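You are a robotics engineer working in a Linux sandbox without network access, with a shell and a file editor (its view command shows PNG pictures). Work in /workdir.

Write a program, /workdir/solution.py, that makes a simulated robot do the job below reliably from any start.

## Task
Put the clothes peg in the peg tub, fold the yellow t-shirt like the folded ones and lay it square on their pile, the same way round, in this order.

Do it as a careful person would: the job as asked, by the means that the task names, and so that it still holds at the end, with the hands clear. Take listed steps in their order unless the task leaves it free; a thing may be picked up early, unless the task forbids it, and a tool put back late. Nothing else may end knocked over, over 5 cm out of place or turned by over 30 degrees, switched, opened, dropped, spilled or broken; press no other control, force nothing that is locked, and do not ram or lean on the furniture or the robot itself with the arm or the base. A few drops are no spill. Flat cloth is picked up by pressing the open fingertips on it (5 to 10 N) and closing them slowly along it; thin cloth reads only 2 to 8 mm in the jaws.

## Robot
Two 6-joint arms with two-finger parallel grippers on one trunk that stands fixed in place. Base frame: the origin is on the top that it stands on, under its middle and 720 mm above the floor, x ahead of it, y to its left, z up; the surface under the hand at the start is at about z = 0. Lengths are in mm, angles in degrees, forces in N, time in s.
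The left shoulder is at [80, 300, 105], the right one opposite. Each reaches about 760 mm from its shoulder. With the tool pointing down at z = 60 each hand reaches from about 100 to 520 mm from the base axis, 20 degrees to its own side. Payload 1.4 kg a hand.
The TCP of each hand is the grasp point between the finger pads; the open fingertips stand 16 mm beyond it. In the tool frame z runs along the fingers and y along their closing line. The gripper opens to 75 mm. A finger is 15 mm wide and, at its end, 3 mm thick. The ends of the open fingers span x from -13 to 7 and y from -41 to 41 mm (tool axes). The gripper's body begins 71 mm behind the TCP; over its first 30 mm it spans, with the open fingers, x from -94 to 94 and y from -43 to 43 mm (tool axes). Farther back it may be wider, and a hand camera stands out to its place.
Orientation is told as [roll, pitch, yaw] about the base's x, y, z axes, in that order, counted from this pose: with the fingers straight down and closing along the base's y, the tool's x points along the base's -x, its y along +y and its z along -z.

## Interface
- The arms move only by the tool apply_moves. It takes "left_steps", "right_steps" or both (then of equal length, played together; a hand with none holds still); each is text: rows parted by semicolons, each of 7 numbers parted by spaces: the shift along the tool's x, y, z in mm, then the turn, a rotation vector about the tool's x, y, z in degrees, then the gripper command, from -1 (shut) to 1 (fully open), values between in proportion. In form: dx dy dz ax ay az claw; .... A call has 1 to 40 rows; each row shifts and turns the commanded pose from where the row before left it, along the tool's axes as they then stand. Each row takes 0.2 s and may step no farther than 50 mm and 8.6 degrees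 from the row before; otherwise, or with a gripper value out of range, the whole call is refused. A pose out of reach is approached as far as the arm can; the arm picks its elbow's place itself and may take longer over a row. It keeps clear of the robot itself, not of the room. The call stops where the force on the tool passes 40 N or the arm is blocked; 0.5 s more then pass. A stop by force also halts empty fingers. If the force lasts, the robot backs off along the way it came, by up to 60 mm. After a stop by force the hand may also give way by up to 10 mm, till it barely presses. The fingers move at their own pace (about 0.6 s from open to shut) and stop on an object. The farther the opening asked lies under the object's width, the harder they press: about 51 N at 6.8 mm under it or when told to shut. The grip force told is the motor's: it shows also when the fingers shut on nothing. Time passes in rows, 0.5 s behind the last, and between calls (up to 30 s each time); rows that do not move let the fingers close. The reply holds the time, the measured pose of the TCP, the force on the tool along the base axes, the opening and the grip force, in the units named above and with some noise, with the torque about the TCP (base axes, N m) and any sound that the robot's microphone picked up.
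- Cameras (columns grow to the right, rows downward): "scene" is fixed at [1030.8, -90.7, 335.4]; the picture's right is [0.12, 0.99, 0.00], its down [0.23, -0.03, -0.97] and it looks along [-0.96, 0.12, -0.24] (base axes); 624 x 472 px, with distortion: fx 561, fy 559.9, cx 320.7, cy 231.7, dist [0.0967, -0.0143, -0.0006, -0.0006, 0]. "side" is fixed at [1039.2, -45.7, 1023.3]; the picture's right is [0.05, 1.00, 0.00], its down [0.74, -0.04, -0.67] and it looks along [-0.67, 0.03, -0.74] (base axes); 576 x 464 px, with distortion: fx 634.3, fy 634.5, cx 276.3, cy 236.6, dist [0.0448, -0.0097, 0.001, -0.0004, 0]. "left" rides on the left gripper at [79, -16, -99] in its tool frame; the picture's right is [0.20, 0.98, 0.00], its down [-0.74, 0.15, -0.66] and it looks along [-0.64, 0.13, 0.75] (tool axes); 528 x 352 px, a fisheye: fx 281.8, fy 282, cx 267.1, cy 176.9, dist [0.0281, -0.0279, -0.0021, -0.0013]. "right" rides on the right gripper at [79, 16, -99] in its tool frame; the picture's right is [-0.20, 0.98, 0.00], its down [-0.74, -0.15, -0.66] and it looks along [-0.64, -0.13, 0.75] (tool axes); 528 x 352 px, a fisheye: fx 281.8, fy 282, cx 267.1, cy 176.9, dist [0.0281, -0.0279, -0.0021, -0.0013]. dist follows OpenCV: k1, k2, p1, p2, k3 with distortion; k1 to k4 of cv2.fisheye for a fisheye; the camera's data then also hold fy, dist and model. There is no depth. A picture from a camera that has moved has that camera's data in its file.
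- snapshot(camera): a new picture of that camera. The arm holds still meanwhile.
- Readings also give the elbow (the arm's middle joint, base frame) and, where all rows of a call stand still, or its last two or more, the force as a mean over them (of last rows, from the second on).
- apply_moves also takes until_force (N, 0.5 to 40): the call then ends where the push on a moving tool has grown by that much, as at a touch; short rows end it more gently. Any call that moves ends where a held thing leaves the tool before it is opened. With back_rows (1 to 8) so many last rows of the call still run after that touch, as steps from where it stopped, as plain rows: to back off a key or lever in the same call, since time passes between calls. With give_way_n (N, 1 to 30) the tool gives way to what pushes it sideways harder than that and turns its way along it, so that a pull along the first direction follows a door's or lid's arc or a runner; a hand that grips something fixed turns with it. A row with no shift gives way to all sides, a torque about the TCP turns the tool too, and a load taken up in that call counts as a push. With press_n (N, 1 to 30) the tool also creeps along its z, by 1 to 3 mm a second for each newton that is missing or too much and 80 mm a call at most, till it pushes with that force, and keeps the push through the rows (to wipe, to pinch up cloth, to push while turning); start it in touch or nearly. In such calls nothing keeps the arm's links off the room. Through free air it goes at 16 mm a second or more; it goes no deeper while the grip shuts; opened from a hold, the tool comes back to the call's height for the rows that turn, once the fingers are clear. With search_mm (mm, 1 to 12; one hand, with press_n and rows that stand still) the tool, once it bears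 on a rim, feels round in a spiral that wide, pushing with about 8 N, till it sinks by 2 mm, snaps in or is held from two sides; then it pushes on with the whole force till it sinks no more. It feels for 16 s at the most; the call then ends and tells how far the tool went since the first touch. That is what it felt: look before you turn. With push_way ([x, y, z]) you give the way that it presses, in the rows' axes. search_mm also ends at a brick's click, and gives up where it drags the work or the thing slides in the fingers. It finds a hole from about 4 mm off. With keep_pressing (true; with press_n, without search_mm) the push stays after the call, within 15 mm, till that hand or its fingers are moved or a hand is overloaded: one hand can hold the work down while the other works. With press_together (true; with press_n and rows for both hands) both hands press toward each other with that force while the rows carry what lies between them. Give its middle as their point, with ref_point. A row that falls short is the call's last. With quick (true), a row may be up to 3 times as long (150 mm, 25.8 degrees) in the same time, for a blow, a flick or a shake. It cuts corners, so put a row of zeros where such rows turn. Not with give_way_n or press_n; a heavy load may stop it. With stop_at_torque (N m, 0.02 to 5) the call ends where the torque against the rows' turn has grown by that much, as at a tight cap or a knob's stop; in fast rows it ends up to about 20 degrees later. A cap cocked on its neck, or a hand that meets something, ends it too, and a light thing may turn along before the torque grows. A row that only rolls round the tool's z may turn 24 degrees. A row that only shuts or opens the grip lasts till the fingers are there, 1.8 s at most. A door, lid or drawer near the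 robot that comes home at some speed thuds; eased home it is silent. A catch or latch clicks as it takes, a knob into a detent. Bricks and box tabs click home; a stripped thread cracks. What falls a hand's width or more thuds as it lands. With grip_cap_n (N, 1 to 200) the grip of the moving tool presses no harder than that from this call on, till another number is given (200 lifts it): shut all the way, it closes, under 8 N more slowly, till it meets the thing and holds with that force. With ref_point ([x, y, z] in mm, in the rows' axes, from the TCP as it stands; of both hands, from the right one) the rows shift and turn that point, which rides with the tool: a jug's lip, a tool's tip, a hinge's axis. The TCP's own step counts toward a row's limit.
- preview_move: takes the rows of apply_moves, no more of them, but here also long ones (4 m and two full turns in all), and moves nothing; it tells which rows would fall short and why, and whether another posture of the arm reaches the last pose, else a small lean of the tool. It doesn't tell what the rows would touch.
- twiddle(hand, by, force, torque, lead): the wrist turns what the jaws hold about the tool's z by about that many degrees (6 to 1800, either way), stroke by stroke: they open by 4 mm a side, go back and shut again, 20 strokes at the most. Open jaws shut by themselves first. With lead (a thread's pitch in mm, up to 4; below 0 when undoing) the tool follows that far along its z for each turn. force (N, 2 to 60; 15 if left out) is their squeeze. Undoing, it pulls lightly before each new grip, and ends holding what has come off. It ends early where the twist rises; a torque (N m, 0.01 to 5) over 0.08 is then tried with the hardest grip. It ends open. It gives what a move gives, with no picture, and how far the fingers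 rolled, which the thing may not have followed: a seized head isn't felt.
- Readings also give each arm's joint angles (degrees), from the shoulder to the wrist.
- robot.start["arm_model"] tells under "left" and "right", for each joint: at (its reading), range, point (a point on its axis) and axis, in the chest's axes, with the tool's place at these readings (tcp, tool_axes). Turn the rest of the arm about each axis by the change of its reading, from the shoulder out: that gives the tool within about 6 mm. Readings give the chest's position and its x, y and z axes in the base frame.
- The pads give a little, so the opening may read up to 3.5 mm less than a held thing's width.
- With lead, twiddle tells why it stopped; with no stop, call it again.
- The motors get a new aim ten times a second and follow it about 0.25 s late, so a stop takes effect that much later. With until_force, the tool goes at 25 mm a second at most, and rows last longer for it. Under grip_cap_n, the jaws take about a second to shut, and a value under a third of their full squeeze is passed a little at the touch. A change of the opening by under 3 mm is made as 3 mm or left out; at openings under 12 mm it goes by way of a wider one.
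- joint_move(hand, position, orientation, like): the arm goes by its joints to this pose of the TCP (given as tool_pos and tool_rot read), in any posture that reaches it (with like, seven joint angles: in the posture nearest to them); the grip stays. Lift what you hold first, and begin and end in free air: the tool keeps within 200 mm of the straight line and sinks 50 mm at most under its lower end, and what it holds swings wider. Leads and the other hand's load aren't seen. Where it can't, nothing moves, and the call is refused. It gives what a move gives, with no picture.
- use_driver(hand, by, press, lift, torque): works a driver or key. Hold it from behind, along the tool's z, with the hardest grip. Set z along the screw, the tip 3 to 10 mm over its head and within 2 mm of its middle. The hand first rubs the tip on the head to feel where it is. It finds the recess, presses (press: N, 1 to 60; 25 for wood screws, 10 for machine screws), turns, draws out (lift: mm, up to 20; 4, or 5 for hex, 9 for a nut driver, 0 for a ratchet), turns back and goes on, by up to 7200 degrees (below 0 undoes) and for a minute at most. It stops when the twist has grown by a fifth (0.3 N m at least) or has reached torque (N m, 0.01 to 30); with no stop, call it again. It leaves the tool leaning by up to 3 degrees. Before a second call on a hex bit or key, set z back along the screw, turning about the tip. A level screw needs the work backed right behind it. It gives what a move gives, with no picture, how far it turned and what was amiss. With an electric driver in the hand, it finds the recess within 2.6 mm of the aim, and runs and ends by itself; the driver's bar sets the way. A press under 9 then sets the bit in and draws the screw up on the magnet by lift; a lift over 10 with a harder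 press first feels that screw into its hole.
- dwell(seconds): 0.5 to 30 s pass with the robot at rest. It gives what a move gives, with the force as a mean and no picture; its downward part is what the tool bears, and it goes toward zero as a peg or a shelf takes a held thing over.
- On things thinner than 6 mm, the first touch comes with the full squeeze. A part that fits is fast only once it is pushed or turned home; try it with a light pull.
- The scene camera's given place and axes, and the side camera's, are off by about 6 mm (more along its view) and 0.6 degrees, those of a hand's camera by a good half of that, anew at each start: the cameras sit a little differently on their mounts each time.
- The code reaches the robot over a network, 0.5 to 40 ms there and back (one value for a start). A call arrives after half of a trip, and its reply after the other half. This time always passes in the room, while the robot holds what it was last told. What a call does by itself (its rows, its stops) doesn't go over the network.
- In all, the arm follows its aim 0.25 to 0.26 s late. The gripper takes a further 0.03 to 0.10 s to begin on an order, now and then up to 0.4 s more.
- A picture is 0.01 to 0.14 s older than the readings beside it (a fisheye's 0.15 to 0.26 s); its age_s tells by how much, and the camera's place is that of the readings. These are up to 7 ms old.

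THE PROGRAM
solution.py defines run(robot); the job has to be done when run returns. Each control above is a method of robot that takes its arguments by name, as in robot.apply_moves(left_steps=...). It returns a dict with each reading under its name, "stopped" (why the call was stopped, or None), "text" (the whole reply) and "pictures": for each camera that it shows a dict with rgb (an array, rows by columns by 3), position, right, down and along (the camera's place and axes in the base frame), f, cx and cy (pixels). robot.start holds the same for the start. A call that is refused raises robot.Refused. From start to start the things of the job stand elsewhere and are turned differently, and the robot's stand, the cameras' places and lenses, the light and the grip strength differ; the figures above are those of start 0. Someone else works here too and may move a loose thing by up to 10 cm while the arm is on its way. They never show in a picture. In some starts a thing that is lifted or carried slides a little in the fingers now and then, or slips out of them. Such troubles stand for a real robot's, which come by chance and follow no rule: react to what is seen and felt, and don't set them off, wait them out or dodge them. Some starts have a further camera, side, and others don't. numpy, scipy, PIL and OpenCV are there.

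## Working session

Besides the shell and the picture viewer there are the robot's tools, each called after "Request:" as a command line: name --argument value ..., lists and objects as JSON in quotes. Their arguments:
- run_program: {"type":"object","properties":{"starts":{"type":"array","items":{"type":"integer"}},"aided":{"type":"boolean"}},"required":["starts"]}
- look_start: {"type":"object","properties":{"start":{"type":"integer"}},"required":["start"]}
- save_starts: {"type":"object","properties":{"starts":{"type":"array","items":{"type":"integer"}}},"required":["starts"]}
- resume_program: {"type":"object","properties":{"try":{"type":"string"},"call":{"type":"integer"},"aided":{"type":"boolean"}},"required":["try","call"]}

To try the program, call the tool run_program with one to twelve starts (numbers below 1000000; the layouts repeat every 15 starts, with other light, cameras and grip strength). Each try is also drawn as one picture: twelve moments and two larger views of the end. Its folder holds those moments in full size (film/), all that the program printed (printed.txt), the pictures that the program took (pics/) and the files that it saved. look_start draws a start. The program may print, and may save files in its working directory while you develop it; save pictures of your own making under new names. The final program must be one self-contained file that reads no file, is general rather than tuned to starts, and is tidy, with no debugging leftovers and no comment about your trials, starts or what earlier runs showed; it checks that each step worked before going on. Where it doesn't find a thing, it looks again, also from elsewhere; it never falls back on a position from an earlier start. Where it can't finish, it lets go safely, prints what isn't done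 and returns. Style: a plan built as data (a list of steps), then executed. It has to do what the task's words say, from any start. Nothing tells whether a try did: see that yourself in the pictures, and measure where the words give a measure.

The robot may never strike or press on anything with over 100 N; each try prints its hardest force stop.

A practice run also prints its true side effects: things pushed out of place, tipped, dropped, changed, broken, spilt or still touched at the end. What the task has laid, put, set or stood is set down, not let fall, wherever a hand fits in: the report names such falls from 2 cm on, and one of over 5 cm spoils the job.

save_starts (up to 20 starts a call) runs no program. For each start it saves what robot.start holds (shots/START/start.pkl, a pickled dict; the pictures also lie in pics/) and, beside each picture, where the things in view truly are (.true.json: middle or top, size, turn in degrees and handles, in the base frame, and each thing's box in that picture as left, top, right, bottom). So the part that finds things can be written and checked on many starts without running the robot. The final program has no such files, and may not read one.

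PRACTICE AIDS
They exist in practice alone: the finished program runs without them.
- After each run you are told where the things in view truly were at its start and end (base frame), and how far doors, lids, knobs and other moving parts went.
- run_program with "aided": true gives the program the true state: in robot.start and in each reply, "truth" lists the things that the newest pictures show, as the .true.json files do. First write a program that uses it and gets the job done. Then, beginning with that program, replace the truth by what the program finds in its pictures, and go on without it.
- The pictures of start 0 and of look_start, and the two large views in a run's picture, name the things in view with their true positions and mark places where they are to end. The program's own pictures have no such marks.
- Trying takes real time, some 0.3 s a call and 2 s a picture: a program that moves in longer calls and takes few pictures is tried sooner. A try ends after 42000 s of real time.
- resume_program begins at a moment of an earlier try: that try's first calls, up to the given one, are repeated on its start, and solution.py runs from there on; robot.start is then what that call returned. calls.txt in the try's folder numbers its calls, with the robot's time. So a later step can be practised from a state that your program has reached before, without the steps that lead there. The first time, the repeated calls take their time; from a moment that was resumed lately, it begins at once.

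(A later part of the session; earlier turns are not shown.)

View /workdir/view/a.png

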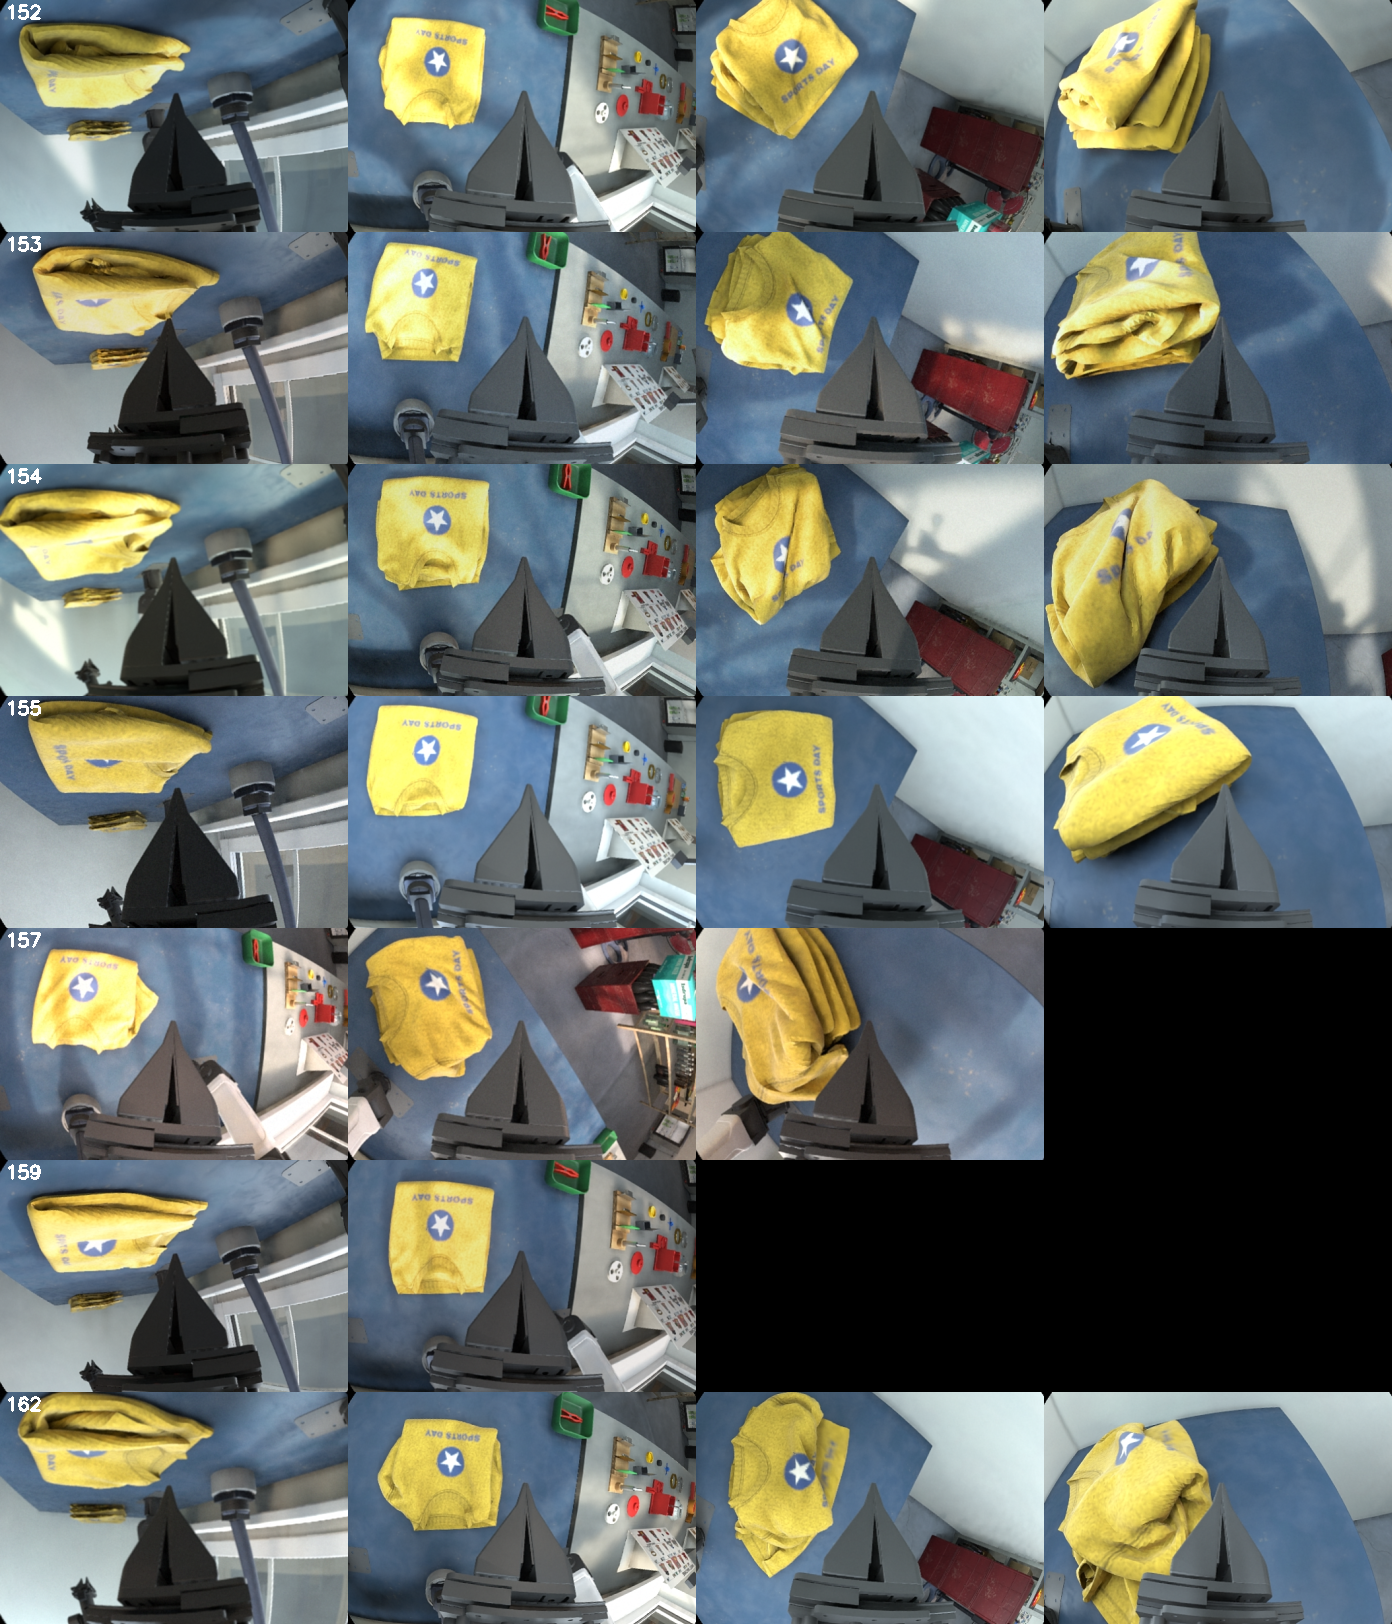

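```bash
cd /workdir/dev; wc -l src/*.py; cat src/a_geo.py src/b_hands.py
```

```text
  301 src/a_geo.py
  216 src/b_hands.py
  124 src/c_calib.py
  176 src/d_vision.py
   83 src/e_shirt.py
  302 src/f_job.py
  246 src/g_spread.py
   89 src/h_fold.py
   58 src/i_pile.py
 1595 total
"""Put the clothes peg in its tub, then fold the yellow t-shirt and lay it on the pile."""
import re
from dataclasses import dataclass, replace
from itertools import permutations

import cv2
import numpy as np
from scipy import ndimage, optimize
from scipy.spatial import cKDTree
from scipy.spatial.transform import Rotation

HANDS = ("left", "right")
DOWN = np.diag([-1.0, 1.0, -1.0])  # tool axes with the fingers down, closing along y
TIP = np.array([-3.0, 0.0, 16.0])  # middle of the fingertips in the tool frame
OPEN, SHUT = 75.0, 11.0
BEHIND = -70.0  # the elbows stay ahead of this
MARGIN = 3.0  # degrees that the joints keep from their limits


class Trouble(Exception):
    """A step did not work."""


# ---------------------------------------------------------------- geometry

def unit(degrees):
    return np.array([np.cos(np.radians(degrees)), np.sin(np.radians(degrees))])


def bearing(v):
    return float(np.degrees(np.arctan2(v[1], v[0])))


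def wrap(degrees, period=360.0):
    return (degrees + period / 2) % period - period / 2


def norm(v):
    return float(np.linalg.norm(v))


def turn(axis, degrees):
    return Rotation.from_rotvec(np.radians(degrees) * np.asarray(axis, float)).as_matrix()


def turn_z(degrees):
    return turn([0, 0, 1], degrees)


def rotation_vector(matrix):
    return Rotation.from_matrix(matrix).as_rotvec()


def cross_matrix(v):
    return np.cross(np.eye(3), np.asarray(v)[..., None, :])


def at_height(xy, z):
    return np.array([xy[0], xy[1], z], float)


def tool_axes(heading, tilt=0.0, lean=0.0, roll=0.0):
    """Jaws that close across `heading`, their fingers swung toward it by `tilt` and to its left by `lean`."""
    angles = np.stack(np.broadcast_arrays(heading, -np.asarray(tilt), lean), -1)
    return Rotation.from_euler("ZYX", angles, degrees=True).as_matrix() @ DOWN @ turn_z(roll)


def dip(tool, opening):
    """How far the lowest corner of the fingertips lies under their middle."""
    return 7 * abs(tool[2, 0]) + (opening / 2 + 2) * abs(tool[2, 1])


def swung(tool, toward, degrees):
    """The tool with its fingers swung toward a bearing."""
    return turn(at_height(unit(toward - 90), 0), degrees) @ tool


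@dataclass
class Box:
    """A rectangle on a level; its first size runs along its heading."""
    middle: np.ndarray
    heading: float
    size: np.ndarray
    top: float = 0.0

    @property
    def axes(self):
        return np.array([unit(self.heading), unit(self.heading + 90)])

    def point(self, along, across):
        return self.middle + np.stack(np.broadcast_arrays(along, across), -1) @ self.axes

    def local(self, xy):
        return (np.asarray(xy)[..., :2] - self.middle) @ self.axes.T

    def corners(self, grow=0.0):
        return self.point(*(np.array([[-1, -1], [1, -1], [1, 1], [-1, 1]]) * (self.size / 2 + grow)).T)

    def outside(self, xy):
        """How far points lie outside; below zero they are inside."""
        beyond = np.abs(self.local(xy)) - self.size / 2
        return np.linalg.norm(np.maximum(beyond, 0), axis=-1) + np.minimum(beyond.max(-1), 0)

    def facing(self, heading, period=90):
        """The same rectangle, with the heading nearest to the given one."""
        turned = heading + wrap(self.heading - heading, period)
        swapped = round((turned - self.heading) / 90) % 2
        return replace(self, heading=turned, size=self.size[::-1] if swapped else self.size)

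    @classmethod
    def round(cls, points, top=0.0):
        """The smallest rectangle round some points, headed along its longer side."""
        middle, size, heading = cv2.minAreaRect(np.float32(points))
        box = cls(np.array(middle), heading, np.array(size), top)
        return box.facing(heading + 90 * (size[1] > size[0]))


class Picture:
    """A picture with its camera's place, axes and lens."""

    def __init__(self, data):
        self.rgb = np.asarray(data["rgb"])
        self.position = np.array(data["position"], float)
        self.axes = np.array([data["right"], data["down"], data["along"]], float)
        self.focal = np.array([data["f"], data.get("fy", data["f"])])
        self.centre = np.array([data["cx"], data["cy"]])
        self.dist = np.r_[data.get("dist", []), np.zeros(5)][:4]

    def correct(self, error):
        self.position = self.position + error[:3]
        self.axes = self.axes @ Rotation.from_rotvec(error[3:]).as_matrix().T

    def stretch(self, angle):
        return 1 + np.polyval(np.r_[self.dist[::-1], 0], angle * angle)

    def project(self, points):
        d = (np.asarray(points, float) - self.position) @ self.axes.T
        radius = np.hypot(d[..., 0], d[..., 1]) + 1e-9
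        angle = np.arctan2(radius, d[..., 2])
        pixels = d[..., :2] * (angle * self.stretch(angle) / radius)[..., None] * self.focal + self.centre
        pixels[angle > 1.08] = -100
        return pixels

    def rays(self, pixels):
        xy = (np.asarray(pixels, float) - self.centre) / self.focal
        radius = angle = np.linalg.norm(xy, axis=-1) + 1e-9
        for _ in range(8):
            angle = radius / self.stretch(angle)
        local = np.concatenate([xy * (np.sin(angle) / radius)[..., None], np.cos(angle)[..., None]], -1)
        return local @ self.axes

    def on_level(self, pixels, z):
        rays = self.rays(pixels)
        return (self.position + rays * ((z - self.position[2]) / rays[..., 2:]))[..., :2]


# ---------------------------------------------------------------- the arms

class Arm:
    """Kinematics of one arm, and the error between its readings and its true pose."""

    # Spread of the errors: joint zeros, joint sag, base shift and lean, camera mount.
    SPREAD = np.r_[0.01, 0.012, 0.015, 0.04, 0.04, 0.04, 0.0015, 0.001, 0.005, 0.008,
                   4.0, 2.5, 4.0, 0.007, 0.015, 4.0, 4.0, 4.0, 0.004, 0.004, 0.004]
    STIFFNESS = 1000 * np.array([100, 100, 100, 28, 15, 15])  # N mm per radian
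    USUAL = np.r_[0, 0.005, 0, 0.012, 0, 0, 0.002, 0.0004, 0.009, 0.02, 0, 0, 0, 0, -0.012, np.zeros(6)]

    def __init__(self, model, chest):
        used = [i for i, axis in enumerate(model["axis"]) if norm(axis) > 0.5]
        self.used = used
        self.at = np.array(model["at"])[used]
        self.range = np.array(model["range"])[used]
        self.points = np.array(model["point"])[used] + chest
        self.axes = np.array([np.array(model["axis"][i]) / norm(model["axis"][i]) for i in used])
        self.tcp = np.array(model["tcp"]) + chest
        self.tool = Rotation.from_matrix(np.array(model["tool_axes"]).T).as_matrix()
        self.base = self.points[0, :2]
        self.sign = np.sign(self.axes[0, 2])
        shoulder, elbow, wrist, swivel, roll = self.points[1:]
        centre = roll + self.axes[5] * ((swivel - roll) @ self.axes[5])
        self.shoulder = np.array([norm(shoulder[:2] - self.base), shoulder[2]])
        self.links = norm(elbow - shoulder), norm(wrist - elbow), norm(centre - wrist)
        self.crook = np.degrees(np.arccos((wrist - elbow)[2] / self.links[1])) - self.at[1] - self.at[2]
        self.hand = self.tool.T @ (self.tcp - centre)
        self.roll_sign = np.sign(self.axes[5] @ self.tool[:, 2])
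        self.errors = self.USUAL.copy()
        self.opening = OPEN  # the wider it is, the farther the gripper has to keep from the arm's own column
        # The maker's setting cancels the errors' shift, though not their turn, in the middle of the working space.
        self.cancelled = np.zeros((6, len(self.SPREAD)))
        middle = at_height(self.base + [300, 0], 60)
        usual = self.error_basis(self.inverse(middle, DOWN)[0], middle, False)
        self.cancelled[[0, 2]] = usual[[0, 2]]
        self.cancelled[:, 10:13] = 0

    def azimuth(self, xy):
        return bearing(np.asarray(xy)[:2] - self.base)

    def radius(self, xy):
        return norm(np.asarray(xy)[:2] - self.base)

    def forward(self, joints):
        """TCP, tool axes, joint points and joint axes at these readings."""
        rotation, shift, points, axes = np.eye(3), np.zeros(3), [], []
        for point, axis, angle in zip(self.points, self.axes, np.asarray(joints) - self.at):
            points.append(rotation @ point + shift)
            axes.append(rotation @ axis)
            step = turn(axis, angle)
            shift = rotation @ (point - step @ point) + shift
            rotation = rotation @ step
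        return rotation @ self.tcp + shift, rotation @ self.tool, np.array(points), np.array(axes)

    def inverse(self, tcp, tool):
        """Joint readings for poses, and by how many degrees they keep in range, and the arm off the wall and itself."""
        centre = tcp - tool @ self.hand - at_height(self.base, 0)
        azimuth = np.arctan2(centre[..., 1], centre[..., 0])
        cos, sin = np.cos(azimuth)[..., None], np.sin(azimuth)[..., None]
        out, left, up = tool[..., 0, :] * cos + tool[..., 1, :] * sin, tool[..., 1, :] * cos - tool[..., 0, :] * sin, tool[..., 2, :]
        pitch = np.arctan2(out[..., 2], up[..., 2]) % (2 * np.pi)
        level = out * np.cos(pitch)[..., None] - up * np.sin(pitch)[..., None]
        roll = np.arctan2(-level[..., 1], level[..., 0])
        upper, fore, wrist = self.links
        reach = np.hypot(centre[..., 0], centre[..., 1]) - wrist * np.sin(pitch) - self.shoulder[0]
        rise = centre[..., 2] - wrist * np.cos(pitch) - self.shoulder[1]
        cosine = (reach ** 2 + rise ** 2 - upper ** 2 - fore ** 2) / (2 * upper * fore)
        bend = np.arccos(np.clip(cosine, -1, 1))
        lift = np.arctan2(reach, rise) - np.arctan2(fore * np.sin(bend), upper + fore * np.cos(bend))
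        elbow = self.base[0] + (self.shoulder[0] + upper * np.sin(lift)) * np.cos(azimuth)
        joints = np.stack([self.sign * azimuth, lift, bend, pitch - lift - bend,
                           -self.sign * np.arcsin(np.clip(left[..., 2], -1, 1)), self.sign * roll], -1)
        joints = np.degrees(joints) + [0, 0, -self.crook, self.crook, 90, 0]
        margin = np.minimum(joints - self.range[:, 0], self.range[:, 1] - joints).min(-1)
        body = np.linalg.norm((tcp - 62 * tool[..., 2])[..., :2] - self.base, axis=-1)
        return joints, np.min([margin, 200 * (0.995 - cosine), (elbow - BEHIND) / 4, 115 - np.degrees(abs(azimuth)),
                               (np.hypot(centre[..., 0], centre[..., 1]) - 45) / 4, (body - 116 - self.opening / 2) / 4], 0)

    def yielding(self, joints, point, force):
        """How far the soft joints let a point on the tool shift and turn under a force."""
        _, _, points, axes = self.forward(joints)
        shifts = np.cross(axes, point - points)
        angles = shifts @ force / self.STIFFNESS
        return np.r_[angles @ shifts, angles @ axes]

    def error_basis(self, joints, point, camera):
        """How each error shifts and turns a point that rides on the tool."""
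        tcp, tool, points, axes = self.forward(joints)
        by_joint = np.vstack([np.cross(axes, point - points).T, axes.T])
        parts = [(points[1] + points[2]) / 2, (points[2] + points[3]) / 2, *points[3:], tcp - 90 * tool[:, 2]]
        weights = np.array([10, 7, 3.5, 3.5, 3.5, 6]) / 1000
        torques = [sum(w * np.cross(part - points[j], [0, 0, -1]) @ axes[j]
                       for w, part, link in zip(weights, parts, (1, 2, 2, 3, 4, 5)) if link >= j)
                   for j in range(1, 5)]
        by_base = np.block([[np.eye(3), -cross_matrix(point - at_height(self.base, 0))], [np.zeros((3, 3)), np.eye(3)]])
        by_mount = np.kron(np.eye(2), tool) * camera
        by_sag = by_joint[:, 1:5] * (np.array(torques) - [5, 5, 0.5, 0])
        return np.hstack([by_joint, by_sag, by_base[:, :5], by_mount]) - self.cancelled

    def error(self, joints, point, camera=False):
        return self.error_basis(joints, point, camera) @ self.errors

    def true_pose(self, tcp, tool):
        error = self.error(self.inverse(tcp, tool)[0], tcp)
        return tcp + error[:3], Rotation.from_rotvec(error[3:]).as_matrix() @ tool

    def read_pose(self, tcp, tool):
        """What the readings show when the tool truly has this pose."""
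        pose = tcp, tool
        for _ in range(2):
            error = self.error(self.inverse(*pose)[0], pose[0])
            pose = tcp - error[:3], Rotation.from_rotvec(-error[3:]).as_matrix() @ tool
        return pose

    def within_reach(self, tcp, tool):
        """The pose, rolled, leaned and if need be shifted outward or inward no more than the joints ask for."""
        roll = self.inverse(tcp, tool)[0][5]
        tool = tool @ turn_z(self.roll_sign * (np.clip(roll, *(self.range[5] + [MARGIN + 1, -MARGIN - 1])) - roll))
        if self.inverse(tcp, tool)[1] > MARGIN:
            return tcp, tool
        outward = at_height(unit(self.azimuth(tcp)), 0)
        leans = np.r_[-60:61:2.0]
        tools = Rotation.from_rotvec(np.radians(leans)[:, None] * np.cross(outward, [0, 0, 1])).as_matrix() @ tool
        for shifts in np.zeros(1), np.r_[-150:250:5.0]:
            places = tcp + shifts[:, None, None] * outward
            margins = self.inverse(places, np.broadcast_to(tools, (len(shifts), *tools.shape)))[1]
            cost = np.abs(leans) + 5 * np.abs(shifts)[:, None] + 1000 * np.maximum(MARGIN - margins, 0)
            if margins.max() > MARGIN:
                break
        shift, lean = np.unravel_index(cost.argmin(), cost.shape)
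        return places[shift, 0], tools[lean]

    def blend(self, start, end, share):
        """A pose part of the way along a straight line, turned as the wrist can follow."""
        def split(tcp, tool):
            local = turn_z(-self.azimuth(tcp)) @ tool
            axis = np.cross([0, 0, -1], local[:, 2])
            swing = axis * np.arctan2(norm(axis), -local[2, 2]) / (norm(axis) + 1e-12)
            rest = Rotation.from_rotvec(-swing).as_matrix() @ local @ DOWN
            return np.r_[swing, bearing(rest[:, 0])]
        tcp = start[0] + (end[0] - start[0]) * share
        mix = split(*start) * (1 - share) + split(*end) * share
        tool = turn_z(self.azimuth(tcp)) @ Rotation.from_rotvec(mix[:3]).as_matrix() @ turn_z(mix[3]) @ DOWN
        return self.within_reach(tcp, tool)


@dataclass
class Way:
    """A waypoint: where the fingertips and the tool's axes truly are to be, or else joint readings."""
    tip: object = None
    tool: object = None
    opening: float = None
    joints: object = None
    press: float = 0.0  # N, downward
    rows: int = 1


def way(xy, z, heading, tilt=0.0, lean=0.0, roll=0.0, **more):
    return Way(at_height(xy, z), tool_axes(heading, tilt, lean, roll), **more)


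def width(opening):
    """The opening to command: a narrow one shuts the jaws."""
    return opening if opening >= SHUT else 0.0


def split_rows(rows, parts):
    """The same motion, with each row cut into so many equal parts."""
    return np.array([np.r_[Rotation.from_rotvec(-row[3:] * k / n, degrees=True).apply(row[:3]), row[3:]] / n
                     for row, n in zip(rows, parts) for k in range(n)])


class Hands:
    """Moves both hands through waypoints and takes pictures with their cameras."""

    def __init__(self, robot):
        self.robot = robot
        self.reading = dict(robot.start)
        chest = np.array(robot.start["chest position"])
        self.arms = {h: Arm(robot.start["arm_model"][h], chest) for h in HANDS}
        self.command = {h: self.read(h) for h in HANDS}
        self.settled = {h: 1 for h in HANDS}
        self.mounts = {h: self.mount(h, Picture(robot.start["pictures"][h])) for h in HANDS}
        self.lag = {h: np.zeros(6) for h in HANDS}
        self.aperture = {h: OPEN for h in HANDS}

    def read(self, hand):
        angles = Rotation.from_euler("xyz", self.reading[hand + "_tool_rot"], degrees=True)
        return np.array(self.reading[hand + "_tool_pos"], float), angles.as_matrix() @ DOWN

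    def mount(self, hand, picture):
        """The camera's place and axes in the tool frame."""
        tcp, tool = self.read(hand)
        return (picture.position - tcp) @ tool, picture.axes @ tool

    def joints(self, hand):
        return np.array(self.reading[hand + "_joint angles"])[self.arms[hand].used]

    def pose(self, hand):
        return self.arms[hand].true_pose(*self.read(hand))

    def tip(self, hand):
        tcp, tool = self.pose(hand)
        return tcp + tool @ TIP

    def heading(self, hand):
        """The heading of the closing line, counted from the arm's azimuth so as not to wrap."""
        tcp, tool = self.pose(hand)
        azimuth = self.arms[hand].azimuth(tcp)
        return azimuth + wrap(bearing(tool[:, 1]) - 90 - azimuth)

    def opening(self, hand):
        return self.reading[hand + "_opening"]

    def shifted(self, hand, shift, **more):
        """A waypoint beside the hand's present place."""
        return Way(self.tip(hand) + shift, self.pose(hand)[1], **more)

    def aloft(self, hand, xy, z, heading, **more):
        """A waypoint with the fingers swung outward as far as suits the height."""
        swing = np.interp(z, [40, 220, 400, 480, 600], [0, 28, 62, 80, 95])
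        return Way(at_height(xy, z), swung(tool_axes(heading), self.arms[hand].azimuth(xy), swing), **more)

    def target(self, hand, way, fine):
        """The pose to command for a waypoint."""
        arm = self.arms[hand]
        if way.joints is not None:
            return arm.forward(way.joints)[:2]
        tip, tool = way.tip, way.tool
        tcp, leaned = arm.within_reach(tip - tool @ TIP, tool)
        tcp, tool = arm.read_pose(tcp + (tool - leaned) @ TIP, leaned)
        extra = self.lag[hand] * fine
        if way.press:
            joints = arm.inverse(tcp, tool)[0]
            give = arm.yielding(joints, tip, [0, 0, -way.press])
            extra = extra + np.r_[give[:3] + np.cross(give[3:], tcp - tip), give[3:]]
        return arm.within_reach(tcp + extra[:3], Rotation.from_rotvec(extra[3:]).as_matrix() @ tool)

    def stretch(self, hand, start, end, way, count):
        """The rows that lead from one pose to the next."""
        arm = self.arms[hand]
        first, last = arm.inverse(*start)[0], arm.inverse(*end)[0]
        poses = [arm.blend(start, end, share) if way.joints is None else arm.forward(first + (last - first) * share)
                 for share in np.arange(1, count) / count]
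        poses = [start, *poses, end]
        return np.array([np.r_[a[1].T @ (b[0] - a[0]), np.degrees(rotation_vector(a[1].T @ b[1]))]
                         for a, b in zip(poses, poses[1:])])

    def move(self, ways, speed=230.0, rest=0, fine=False, touching=False, **options):
        """Plays the waypoints of one or both hands together; tells whether they got through.

        With `fine` the hands also make up for the lag that their last free move left."""
        for _ in range(4):
            rows, marks = self.rows(ways, speed, fine, options.get("quick"))
            for hand in ways:
                rows[hand] += [[0.0] * 6 + [self.aperture[hand]]] * rest
            ended = self.play(rows, options)
            for hand in ways:
                self.take_stock(hand, ended is None, fine or touching, touching)
            if ended is None:
                return True
            done = int(np.searchsorted(marks, ended, "right"))
            if self.reading["stopped"] or done == len(marks):
                return not self.reading["stopped"]
            ways = {hand: listed[done:] for hand, listed in ways.items()}
        return False

    def rows(self, ways, speed, fine, quick):
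        """Each hand's rows for the waypoints, and the number of the row that ends each waypoint."""
        limits = (148.0, 25.5) if quick else (49.5, 8.5)
        rows, counts = {h: [] for h in ways}, []
        for together in zip(*ways.values()):
            ends, count = {}, max(way.rows for way in together)
            for hand, way in zip(ways, together):
                ends[hand] = self.command[hand]
                self.arms[hand].opening = width(max(self.aperture[hand], way.opening or 0))
                if way.tip is not None or way.joints is not None:
                    ends[hand] = self.target(hand, way, fine)
                count = max(count, int(np.ceil(norm(ends[hand][0] - self.command[hand][0]) / (speed * 0.2))))
            for _ in range(3):
                steps = {h: self.stretch(h, self.command[h], ends[h], way, count) for h, way in zip(ways, together)}
                excess = np.max([np.linalg.norm(s.reshape(-1, 2, 3), axis=2) / limits for s in steps.values()], (0, 2))
                if excess.max() <= 1:
                    break
                count = max(count + 1, int(np.ceil(excess.sum())))
            steps = {h: split_rows(s, np.maximum(np.int32(np.ceil(excess)), 1)) for h, s in steps.items()}
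            count = max(map(len, steps.values()))
            counts.append(count)
            for hand, way in zip(ways, together):
                before = self.aperture[hand]
                self.aperture[hand] = before if way.opening is None else way.opening
                openings = np.linspace(before, self.aperture[hand], count + 1)[1:]
                rows[hand] += np.c_[steps[hand], openings if way.rows > 1 else [openings[-1]] * count].tolist()
                self.command[hand], self.arms[hand].opening = ends[hand], OPEN
        return rows, np.cumsum(counts)

    def play(self, rows, options):
        """Sends the rows; gives the number of the row that ended them early, if one did."""
        for first in range(0, max(map(len, rows.values())), 40):
            steps = {hand + "_steps": "; ".join(
                " ".join(f"{v:.3f}" for v in [*row[:6], 2 * width(row[6]) / OPEN - 1])
                for row in listed[first:first + 40]) for hand, listed in rows.items()}
            self.reading = self.robot.apply_moves(**steps, **options)
            short = re.search(r"out of reach.*?rows? (\d+)", self.reading["text"])
            if short or self.reading["stopped"]:
                return first + (int(short[1]) if short else 0)
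        return None

    def take_stock(self, hand, through, biased, touching):
        """Keeps track of the commanded pose, which the robot doesn't tell, and of the hand's lag behind it."""
        tcp, tool = self.read(hand)
        if not through:
            self.command[hand], self.settled[hand], self.lag[hand] = (tcp, tool), 1, np.zeros(6)
            return
        command_tcp, command_tool = self.command[hand]
        lag = np.r_[command_tcp - tcp, rotation_vector(command_tool @ tool.T)]
        if not biased:
            self.settled[hand] += 1
            drift = lag / self.settled[hand]
            self.command[hand] = command_tcp - drift[:3], Rotation.from_rotvec(-drift[3:]).as_matrix() @ command_tool
            lag = lag - drift
        if not touching:
            self.lag[hand] = lag

    def vantage(self, hand, spot, height, table, offset, opening):
        """Joint readings that put the camera over a spot, with the spot clear of the fingers in its picture."""
        arm, (position, axes) = self.arms[hand], self.mounts[hand]
        eye = at_height(spot[:2] + np.asarray(offset), spot[2] + height)
        gaze = (spot - eye) / norm(spot - eye)
        aim = [0, -0.3, 1] if opening > 50 else [-0.55, -0.25, 1]
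        tool = Rotation.align_vectors([gaze], [aim @ axes])[0]
        tools = (Rotation.from_rotvec(np.radians(np.r_[0:360:6])[:, None] * gaze) * tool).as_matrix()
        tcps = eye - tools @ position
        joints, margin = arm.inverse(tcps, tools)
        wrists = tcps - tools @ arm.hand
        to_wall = np.min([table.size[1] / 2 - table.local(points)[:, 1] for points in (tcps, wrists)], 0)
        cost = np.abs(joints - self.joints(hand)).max(1) + 50 * np.maximum(MARGIN + 5 - margin, 0) + 5 * np.maximum(150 - to_wall, 0)
        best = cost.argmin()
        return arm.inverse(*arm.within_reach(tcps[best], tools[best]))[0]

    def picture(self, hand):
        """A picture of a hand's camera, with the camera where it truly is."""
        picture = Picture(self.robot.snapshot(camera=hand)["pictures"][hand])
        picture.joints, picture.hand = self.joints(hand), hand
        picture.correct(self.arms[hand].error(picture.joints, picture.position, camera=True))
        picture.free = clear_of_fingers(picture, *self.pose(hand), self.opening(hand))
        return picture


def clear_of_fingers(picture, tcp, tool, opening):
    """The pixels that the camera's own gripper doesn't hide."""
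    finger = np.array([[8, 0, 16], [-13, 0, 16], [8, 4, 16], [-13, 4, 16], [9, 22, -66], [-30, -4, -58], [-30, 22, -66]])
    parts = [(finger + [0, opening / 2, 0]) * [1, side, 1] for side in (1, -1)]
    hidden = np.zeros(picture.rgb.shape[:2], np.uint8)
    for part in parts:
        pixels = picture.project(tcp + part @ tool.T)
        cv2.fillConvexPoly(hidden, cv2.convexHull(np.int32(pixels[pixels[:, 0] > -50])), 1)
    height, width = hidden.shape
    hidden[int(0.83 * height):, int(0.15 * width):int(0.85 * width)] = 1
    return cv2.dilate(hidden, cv2.getStructuringElement(cv2.MORPH_ELLIPSE, (17, 17))) == 0
```

```bash
cd /workdir/dev; cat src/c_calib.py src/d_vision.py
```

```text
# ---------------------------------------------------------------- self-calibration

def features(picture):
    grey = cv2.createCLAHE(3, (6, 6)).apply(cv2.cvtColor(picture.rgb, cv2.COLOR_RGB2GRAY))
    free = cv2.erode(np.uint8(picture.free), np.ones((21, 21)))
    points, looks = cv2.SIFT_create(1800, contrastThreshold=0.015, enable_precise_upscale=True).detectAndCompute(grey, free)
    pixels = np.array([point.pt for point in points])
    return pixels, np.sqrt(looks / looks.sum(1, keepdims=True)), picture.rays(pixels)


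def matches(first, second, baseline):
    """Index pairs of the features that two pictures share."""
    likeness = first[1] @ second[1].T
    planes = np.cross(baseline, first[2])
    planes /= np.linalg.norm(planes, axis=1, keepdims=True)
    likeness[np.abs(np.float32(planes) @ np.float32(second[2]).T) > 0.18] = 0
    i, j, back = np.arange(len(likeness)), likeness.argmax(1), likeness.argmax(0)
    best = likeness[i, j]
    likeness[i, j] = 0
    good = (back[j] == i) & (best > 0.85) & (1 - best < 0.64 * (1 - likeness.max(1)))
    i, j = i[good], j[good]
    if len(i) < 12:
        return []
    ahead = Rotation.align_vectors([[0, 0, 1]], [first[2][i].mean(0) + second[2][j].mean(0)])[0]
    a, b = ahead.apply(first[2][i]), ahead.apply(second[2][j])
    good = (a[:, 2] > 0.3) & (b[:, 2] > 0.3)
    if good.sum() < 12:
        return []
    a, b = a[good, :2] / a[good, 2:], b[good, :2] / b[good, 2:]
    fits = cv2.findEssentialMat(a, b, np.eye(3), cv2.RANSAC, 0.999, 0.005, 300)[1]
    if fits is None or fits.sum() < 12 or fits.mean() < 0.4:
        return []
    return list(zip(i[good][fits[:, 0] > 0], j[good][fits[:, 0] > 0]))


def sightings(pictures):
    """For each sighting of a spot seen more than once: its picture, spot, ray and whether it looks like the table."""
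    found = [features(picture) for picture in pictures]
    parent = {}

    def root(key):
        while parent.setdefault(key, key) != key:
            key = parent[key]
        return key

    for a in range(len(pictures)):
        for b in range(a):
            for i, j in matches(found[a], found[b], pictures[b].position - pictures[a].position):
                parent[root((a, i))] = root((b, j))
    spots = {}
    for key in list(parent):
        spots.setdefault(root(key), []).append(key)
    spots = [spot for spot in spots.values() if len({view for view, _ in spot}) == len(spot)]
    if len(spots) < 100:
        raise Trouble("the hand cameras see too little to check the arms")
    tops = [table_coloured(picture.rgb) for picture in pictures]
    rows = [(view, index, found[view][2][i], tops[view][tuple(np.int32(found[view][0][i][::-1]))])
            for index, spot in enumerate(spots) for view, i in spot]
    return [np.array(column) for column in zip(*rows)]


def calibrate(arms, pictures):
    """Bundle adjustment: finds the arms' errors from the pictures and puts the pictures' poses right."""
    view, spot, rays, blue = sightings(pictures)
    views, spots, size = len(pictures), spot.max() + 1, len(Arm.SPREAD)
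    basis = np.zeros((views, 6, 2, size))
    for index, picture in enumerate(pictures):
        basis[index, :, HANDS.index(picture.hand)] = arms[picture.hand].error_basis(picture.joints, picture.position, True)
    basis = basis.reshape(6 * views, -1)
    gain = basis * np.tile(Arm.SPREAD, 2) ** 2
    prior = np.linalg.inv(gain @ basis.T + np.diag(np.tile([0.6] * 3 + [0.002] * 3, views) ** 2))
    origins = np.array([picture.position for picture in pictures])
    errors = np.zeros((views, 6))
    blue = np.bincount(spot, blue) > 0.7 * np.bincount(spot)
    on_table = np.zeros(spots, bool)

    def summed(index, count, values):
        total = np.zeros((count, *values.shape[1:]))
        np.add.at(total, index, values)
        return total

    for step in range(40):
        seen = Rotation.from_rotvec(errors[view, 3:]).apply(rays)
        eyes = (origins + errors[:, :3])[view]
        if step in (0, 6, 12):
            across = np.eye(3) - seen[:, :, None] * seen[:, None]
            pull = np.einsum("nij,nj->ni", across, eyes) + 0.002 * (eyes + 900 * seen)
            points = np.linalg.solve(summed(spot, spots, across + 0.002 * np.eye(3)), summed(spot, spots, pull)[..., None])[..., 0]
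        if step in (15, 20, 25, 30):
            on_table = blue & (np.abs(points[:, 2]) < (30 if step == 15 else 8)) & (np.abs(points[:, 1]) < 350)
        depth = np.linalg.norm(points[spot] - eyes, axis=1)
        toward = (points[spot] - eyes) / depth[:, None]
        miss = toward - seen
        off = np.linalg.norm(miss, axis=1)
        weight = (off < 0.012 if step > 20 else 1) / (1 + (off / max(0.003, 0.06 * 0.8 ** step)) ** 2) / 0.002 ** 2
        by_point = (np.eye(3) - toward[:, :, None] * toward[:, None]) / depth[:, None, None]
        slopes = np.concatenate([-by_point, cross_matrix(seen), by_point], 2)
        normal = np.einsum("n,nki,nkj->nij", weight, slopes, slopes)
        push = -np.einsum("n,nki,nk->ni", weight, slopes, miss)
        point_normal, point_push = summed(spot, spots, normal[:, 6:, 6:]), summed(spot, spots, push[:, 6:])
        point_normal += np.eye(3) / (0.3 * np.bincount(spot, depth) / np.bincount(spot))[:, None, None] ** 2
        level = on_table / (1 + (points[:, 2] / 4) ** 2)
        point_normal[:, 2, 2] += level
        point_push[:, 2] -= level * points[:, 2]
        coupling = np.zeros((views, 6, spots, 3))
        coupling[view, :, spot] = normal[:, :6, 6:]
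        coupling = coupling.reshape(6 * views, spots, 3)
        loose = np.linalg.inv(point_normal)
        passed = (coupling.transpose(1, 0, 2) @ loose).transpose(1, 0, 2).reshape(6 * views, -1)
        system = prior - passed @ coupling.reshape(6 * views, -1).T
        for index, block in enumerate(summed(view, views, normal[:, :6, :6])):
            system[6 * index:6 * index + 6, 6 * index:6 * index + 6] += block
        change = np.linalg.solve(system, summed(view, views, push[:, :6]).ravel() - prior @ errors.ravel()
                                 - passed @ point_push.ravel())
        points += np.einsum("nij,nj->ni", loose, point_push - np.einsum("inj,i->nj", coupling, change))
        errors += change.reshape(views, 6)
    if np.mean(off < 0.006) < 0.5:
        raise Trouble("the hand cameras' pictures don't fit together")
    for hand, found in zip(HANDS, (gain.T @ prior @ errors.ravel()).reshape(2, size)):
        arms[hand].errors = arms[hand].errors + found
    for picture, error in zip(pictures, errors):
        picture.correct(error)


# ---------------------------------------------------------------- seeing the table

CELL = 2.0
CORNER = np.array([-80.0, -760.0])
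GRID = np.stack(np.meshgrid(np.arange(370), np.arange(830), indexing="ij"), -1) * CELL + CORNER
PEG_HEIGHT, TUB_HEIGHT = 17.0, 50.0


def to_cells(xy):
    return (np.asarray(xy) - CORNER) / CELL


def sample(grid_values, xy):
    cells = np.moveaxis(to_cells(xy), -1, 0)
    return ndimage.map_coordinates(np.float32(grid_values), cells.reshape(2, -1), order=1, mode="nearest").reshape(cells.shape[1:])


def channels(rgb):
    return np.moveaxis(cv2.GaussianBlur(np.float32(rgb), (0, 0), 0.7), -1, 0)


def yellowness(rgb):
    red, green, blue = channels(rgb)
    return (np.minimum(red, green) - blue) / (np.maximum(red, green) + blue + 20)


def redness(rgb):
    red, green, blue = channels(rgb)
    return (red - green - np.maximum(green - blue, 0)) / (red + green + 20)


def greenness(rgb):
    red, green, blue = channels(rgb)
    return (green - np.maximum(red, blue)) / (green + np.maximum(red, blue) + 20)


def blueness(rgb):
    red, _, blue = channels(rgb)
    return (blue - red) / (blue + red + 20)


def table_coloured(rgb):
    return (blueness(rgb) > 0.14) & (greenness(rgb) < 0.02)


YELLOW, RED, GREEN = (yellowness, 0.13), (redness, 0.04), (greenness, 0.07)


def from_above(picture, values, z=0.0, steepest=0.5, grid=GRID):
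    """A picture's values laid on a level, and where that level is in view."""
    points = np.dstack([grid, np.broadcast_to(z, grid.shape[:2])])
    pixels = np.float32(picture.project(points))
    seen = cv2.remap(np.float32(picture.free), pixels, None, cv2.INTER_LINEAR) > 0.99
    seen &= picture.position[2] - z > steepest * np.linalg.norm(points - picture.position, axis=-1)
    return cv2.remap(np.float32(values), pixels, None, cv2.INTER_LINEAR), seen


def filled(corners):
    cells = np.int32(np.round(8 * to_cells(corners)[:, ::-1]))
    return cv2.fillPoly(np.zeros(GRID.shape[:2], np.uint8), [cells], 1, shift=3) > 0


def hidden_by(box, eye):
    """The part of the table that a box covers, as seen from a place."""
    foot = box.corners(8)
    corners = np.r_[foot, eye[:2] + (foot - eye[:2]) * eye[2] / max(eye[2] - box.top, 20)]
    return filled(cv2.convexHull(np.float32(corners))[:, 0])


def coloured(pictures, colour, z, beside=None):
    """Where a colour lies on a level: some picture shows it and none the bare table. Also where the table is bare."""
    measure, limit = colour
    shown, bare = np.zeros((2, *GRID.shape[:2]), bool)
    for picture in pictures:
        values, seen = from_above(picture, np.dstack([measure(picture.rgb), table_coloured(picture.rgb)]), z)
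        if beside:
            seen &= ~hidden_by(beside, picture.position)
        shown |= seen & (values[..., 0] > limit)
        bare |= seen & (values[..., 0] <= limit) & (ndimage.maximum_filter(values[..., 1], 7) > 0.5)
    return shown & ~bare, bare


def disc(radius):
    width = 2 * int(radius / CELL) + 1
    return cv2.getStructuringElement(cv2.MORPH_ELLIPSE, (width, width))


def patches(mask, least):
    """The mask's connected parts of at least this area, holes filled, largest first."""
    labels, count = ndimage.label(ndimage.binary_fill_holes(mask))
    areas = np.bincount(labels.ravel(), minlength=count + 1)[1:] * CELL ** 2
    return [labels == index + 1 for index in np.argsort(-areas) if areas[index] >= least]


def find_table(pictures):
    """The rectangle that holds the most blue and the least of anything else."""
    votes = np.zeros(GRID.shape[:2])
    for picture in pictures:
        values, seen = from_above(picture, np.dstack([blueness(picture.rgb), yellowness(picture.rgb)]))
        seen &= values[..., 1] < YELLOW[1]
        near = seen & (np.abs(GRID - [260, 0]) < [140, 330]).all(-1) & (values[..., 0] > 0.1)
        if near.sum() > 1000:
            votes += seen * np.clip((values[..., 0] - np.median(values[near, 0])) / 0.03 + 2.1, -1, 1)
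    points, votes = GRID[GRID[..., 0] > 150], np.clip(votes, -1, 1)[GRID[..., 0] > 150]

    def reach(values, weights):
        order = np.argsort(values)
        order = order[values[order] > 0]
        total = np.cumsum(weights[order])
        return values[order][total.argmax()]

    def fit(heading):
        x, y = (points @ unit(heading), points @ unit(heading + 90))
        front = reach(x, votes * (np.abs(y) < 350))
        left, right = (reach(sign * y, votes * (x < front)) for sign in (1, -1))
        box = Box(np.zeros(2), heading, np.array([front + 100, left + right]))
        box.middle = box.point((front - 100) / 2, (left - right) / 2)
        return votes[box.outside(points) < 0].sum(), box

    return max((fit(heading) for heading in np.r_[-6:6.1:0.5]), key=lambda found: found[0])[1]


def find_peg(pictures, table, z=PEG_HEIGHT / 2):
    mask = coloured(pictures, RED, z)[0]
    for patch in patches(cv2.morphologyEx(np.uint8(mask), cv2.MORPH_CLOSE, disc(7)), 400):
        points = GRID[patch]
        along = np.linalg.eigh(np.cov(points.T))[1][:, 1]
        peg = Box(np.zeros(2), bearing(along), np.zeros(2), PEG_HEIGHT)
        local = peg.local(points)
        peg.middle, peg.size = peg.point((local[:, 0].min() + local[:, 0].max()) / 2, local[:, 1].mean()), np.ptp(local, axis=0)
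        if 50 < peg.size[0] < 120 and peg.size[1] < 50 and table.outside(peg.middle) < -10:
            return peg
    return None


def find_tub(pictures, table):
    mask = coloured(pictures, GREEN, TUB_HEIGHT)[0] & (table.outside(GRID) < 20)
    for patch in patches(cv2.morphologyEx(np.uint8(mask), cv2.MORPH_OPEN, disc(3)), 2500):
        tub = Box.round(GRID[patch], TUB_HEIGHT)
        if tub.size.min() > 80 and np.ptp(tub.size) < 20:
            return tub
    return None


def find_piles(pictures, table, top):
    """Rectangles round the large yellow patches, headed away from the robot, with how well they are filled."""
    mask = ndimage.binary_fill_holes(coloured(pictures, YELLOW, top)[0] & (table.outside(GRID) < 10))
    found = []
    for patch in patches(cv2.morphologyEx(np.uint8(mask), cv2.MORPH_OPEN, disc(32)), 10000):
        near = mask & (Box.round(GRID[patch]).outside(GRID) < 15)
        points = GRID[cv2.morphologyEx(np.uint8(near), cv2.MORPH_OPEN, disc(10)) > 0]
        box = Box.round(points, top).facing(0)
        hull = cv2.contourArea(cv2.convexHull(np.float32(points)))
        found.append((hull / box.size.prod(), box, len(points) * CELL ** 2 / box.size.prod()))
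    return [item[1:] for item in sorted(found, key=lambda item: -item[0])]


def lies_in(picture, table, box, colour, z):
    """Whether a picture shows a colour in a box, and next to none of it round about."""
    off = box.outside(GRID[coloured([picture], colour, z)[0] & (table.outside(GRID) < -25)])
    return (off < 10).sum() * CELL ** 2 > 300 and (off < 10).sum() > 0.93 * (off < 60).sum()


def level_of(pictures, box):
    """The height at which two pictures agree best about the print in the middle of a box."""
    grid = box.point(*np.meshgrid(np.r_[-60:100:2.0], np.r_[-70:70:2.0]))
    tints = [blueness(picture.rgb) for picture in pictures]

    def likeness(z):
        (a, seen_a), (b, seen_b) = (from_above(picture, tint, z, grid=grid) for picture, tint in zip(pictures, tints))
        both = seen_a & seen_b
        return np.corrcoef(a[both], b[both])[0, 1] if both.mean() > 0.3 else -1

    return max(np.r_[10:150:1.0], key=likeness)
```

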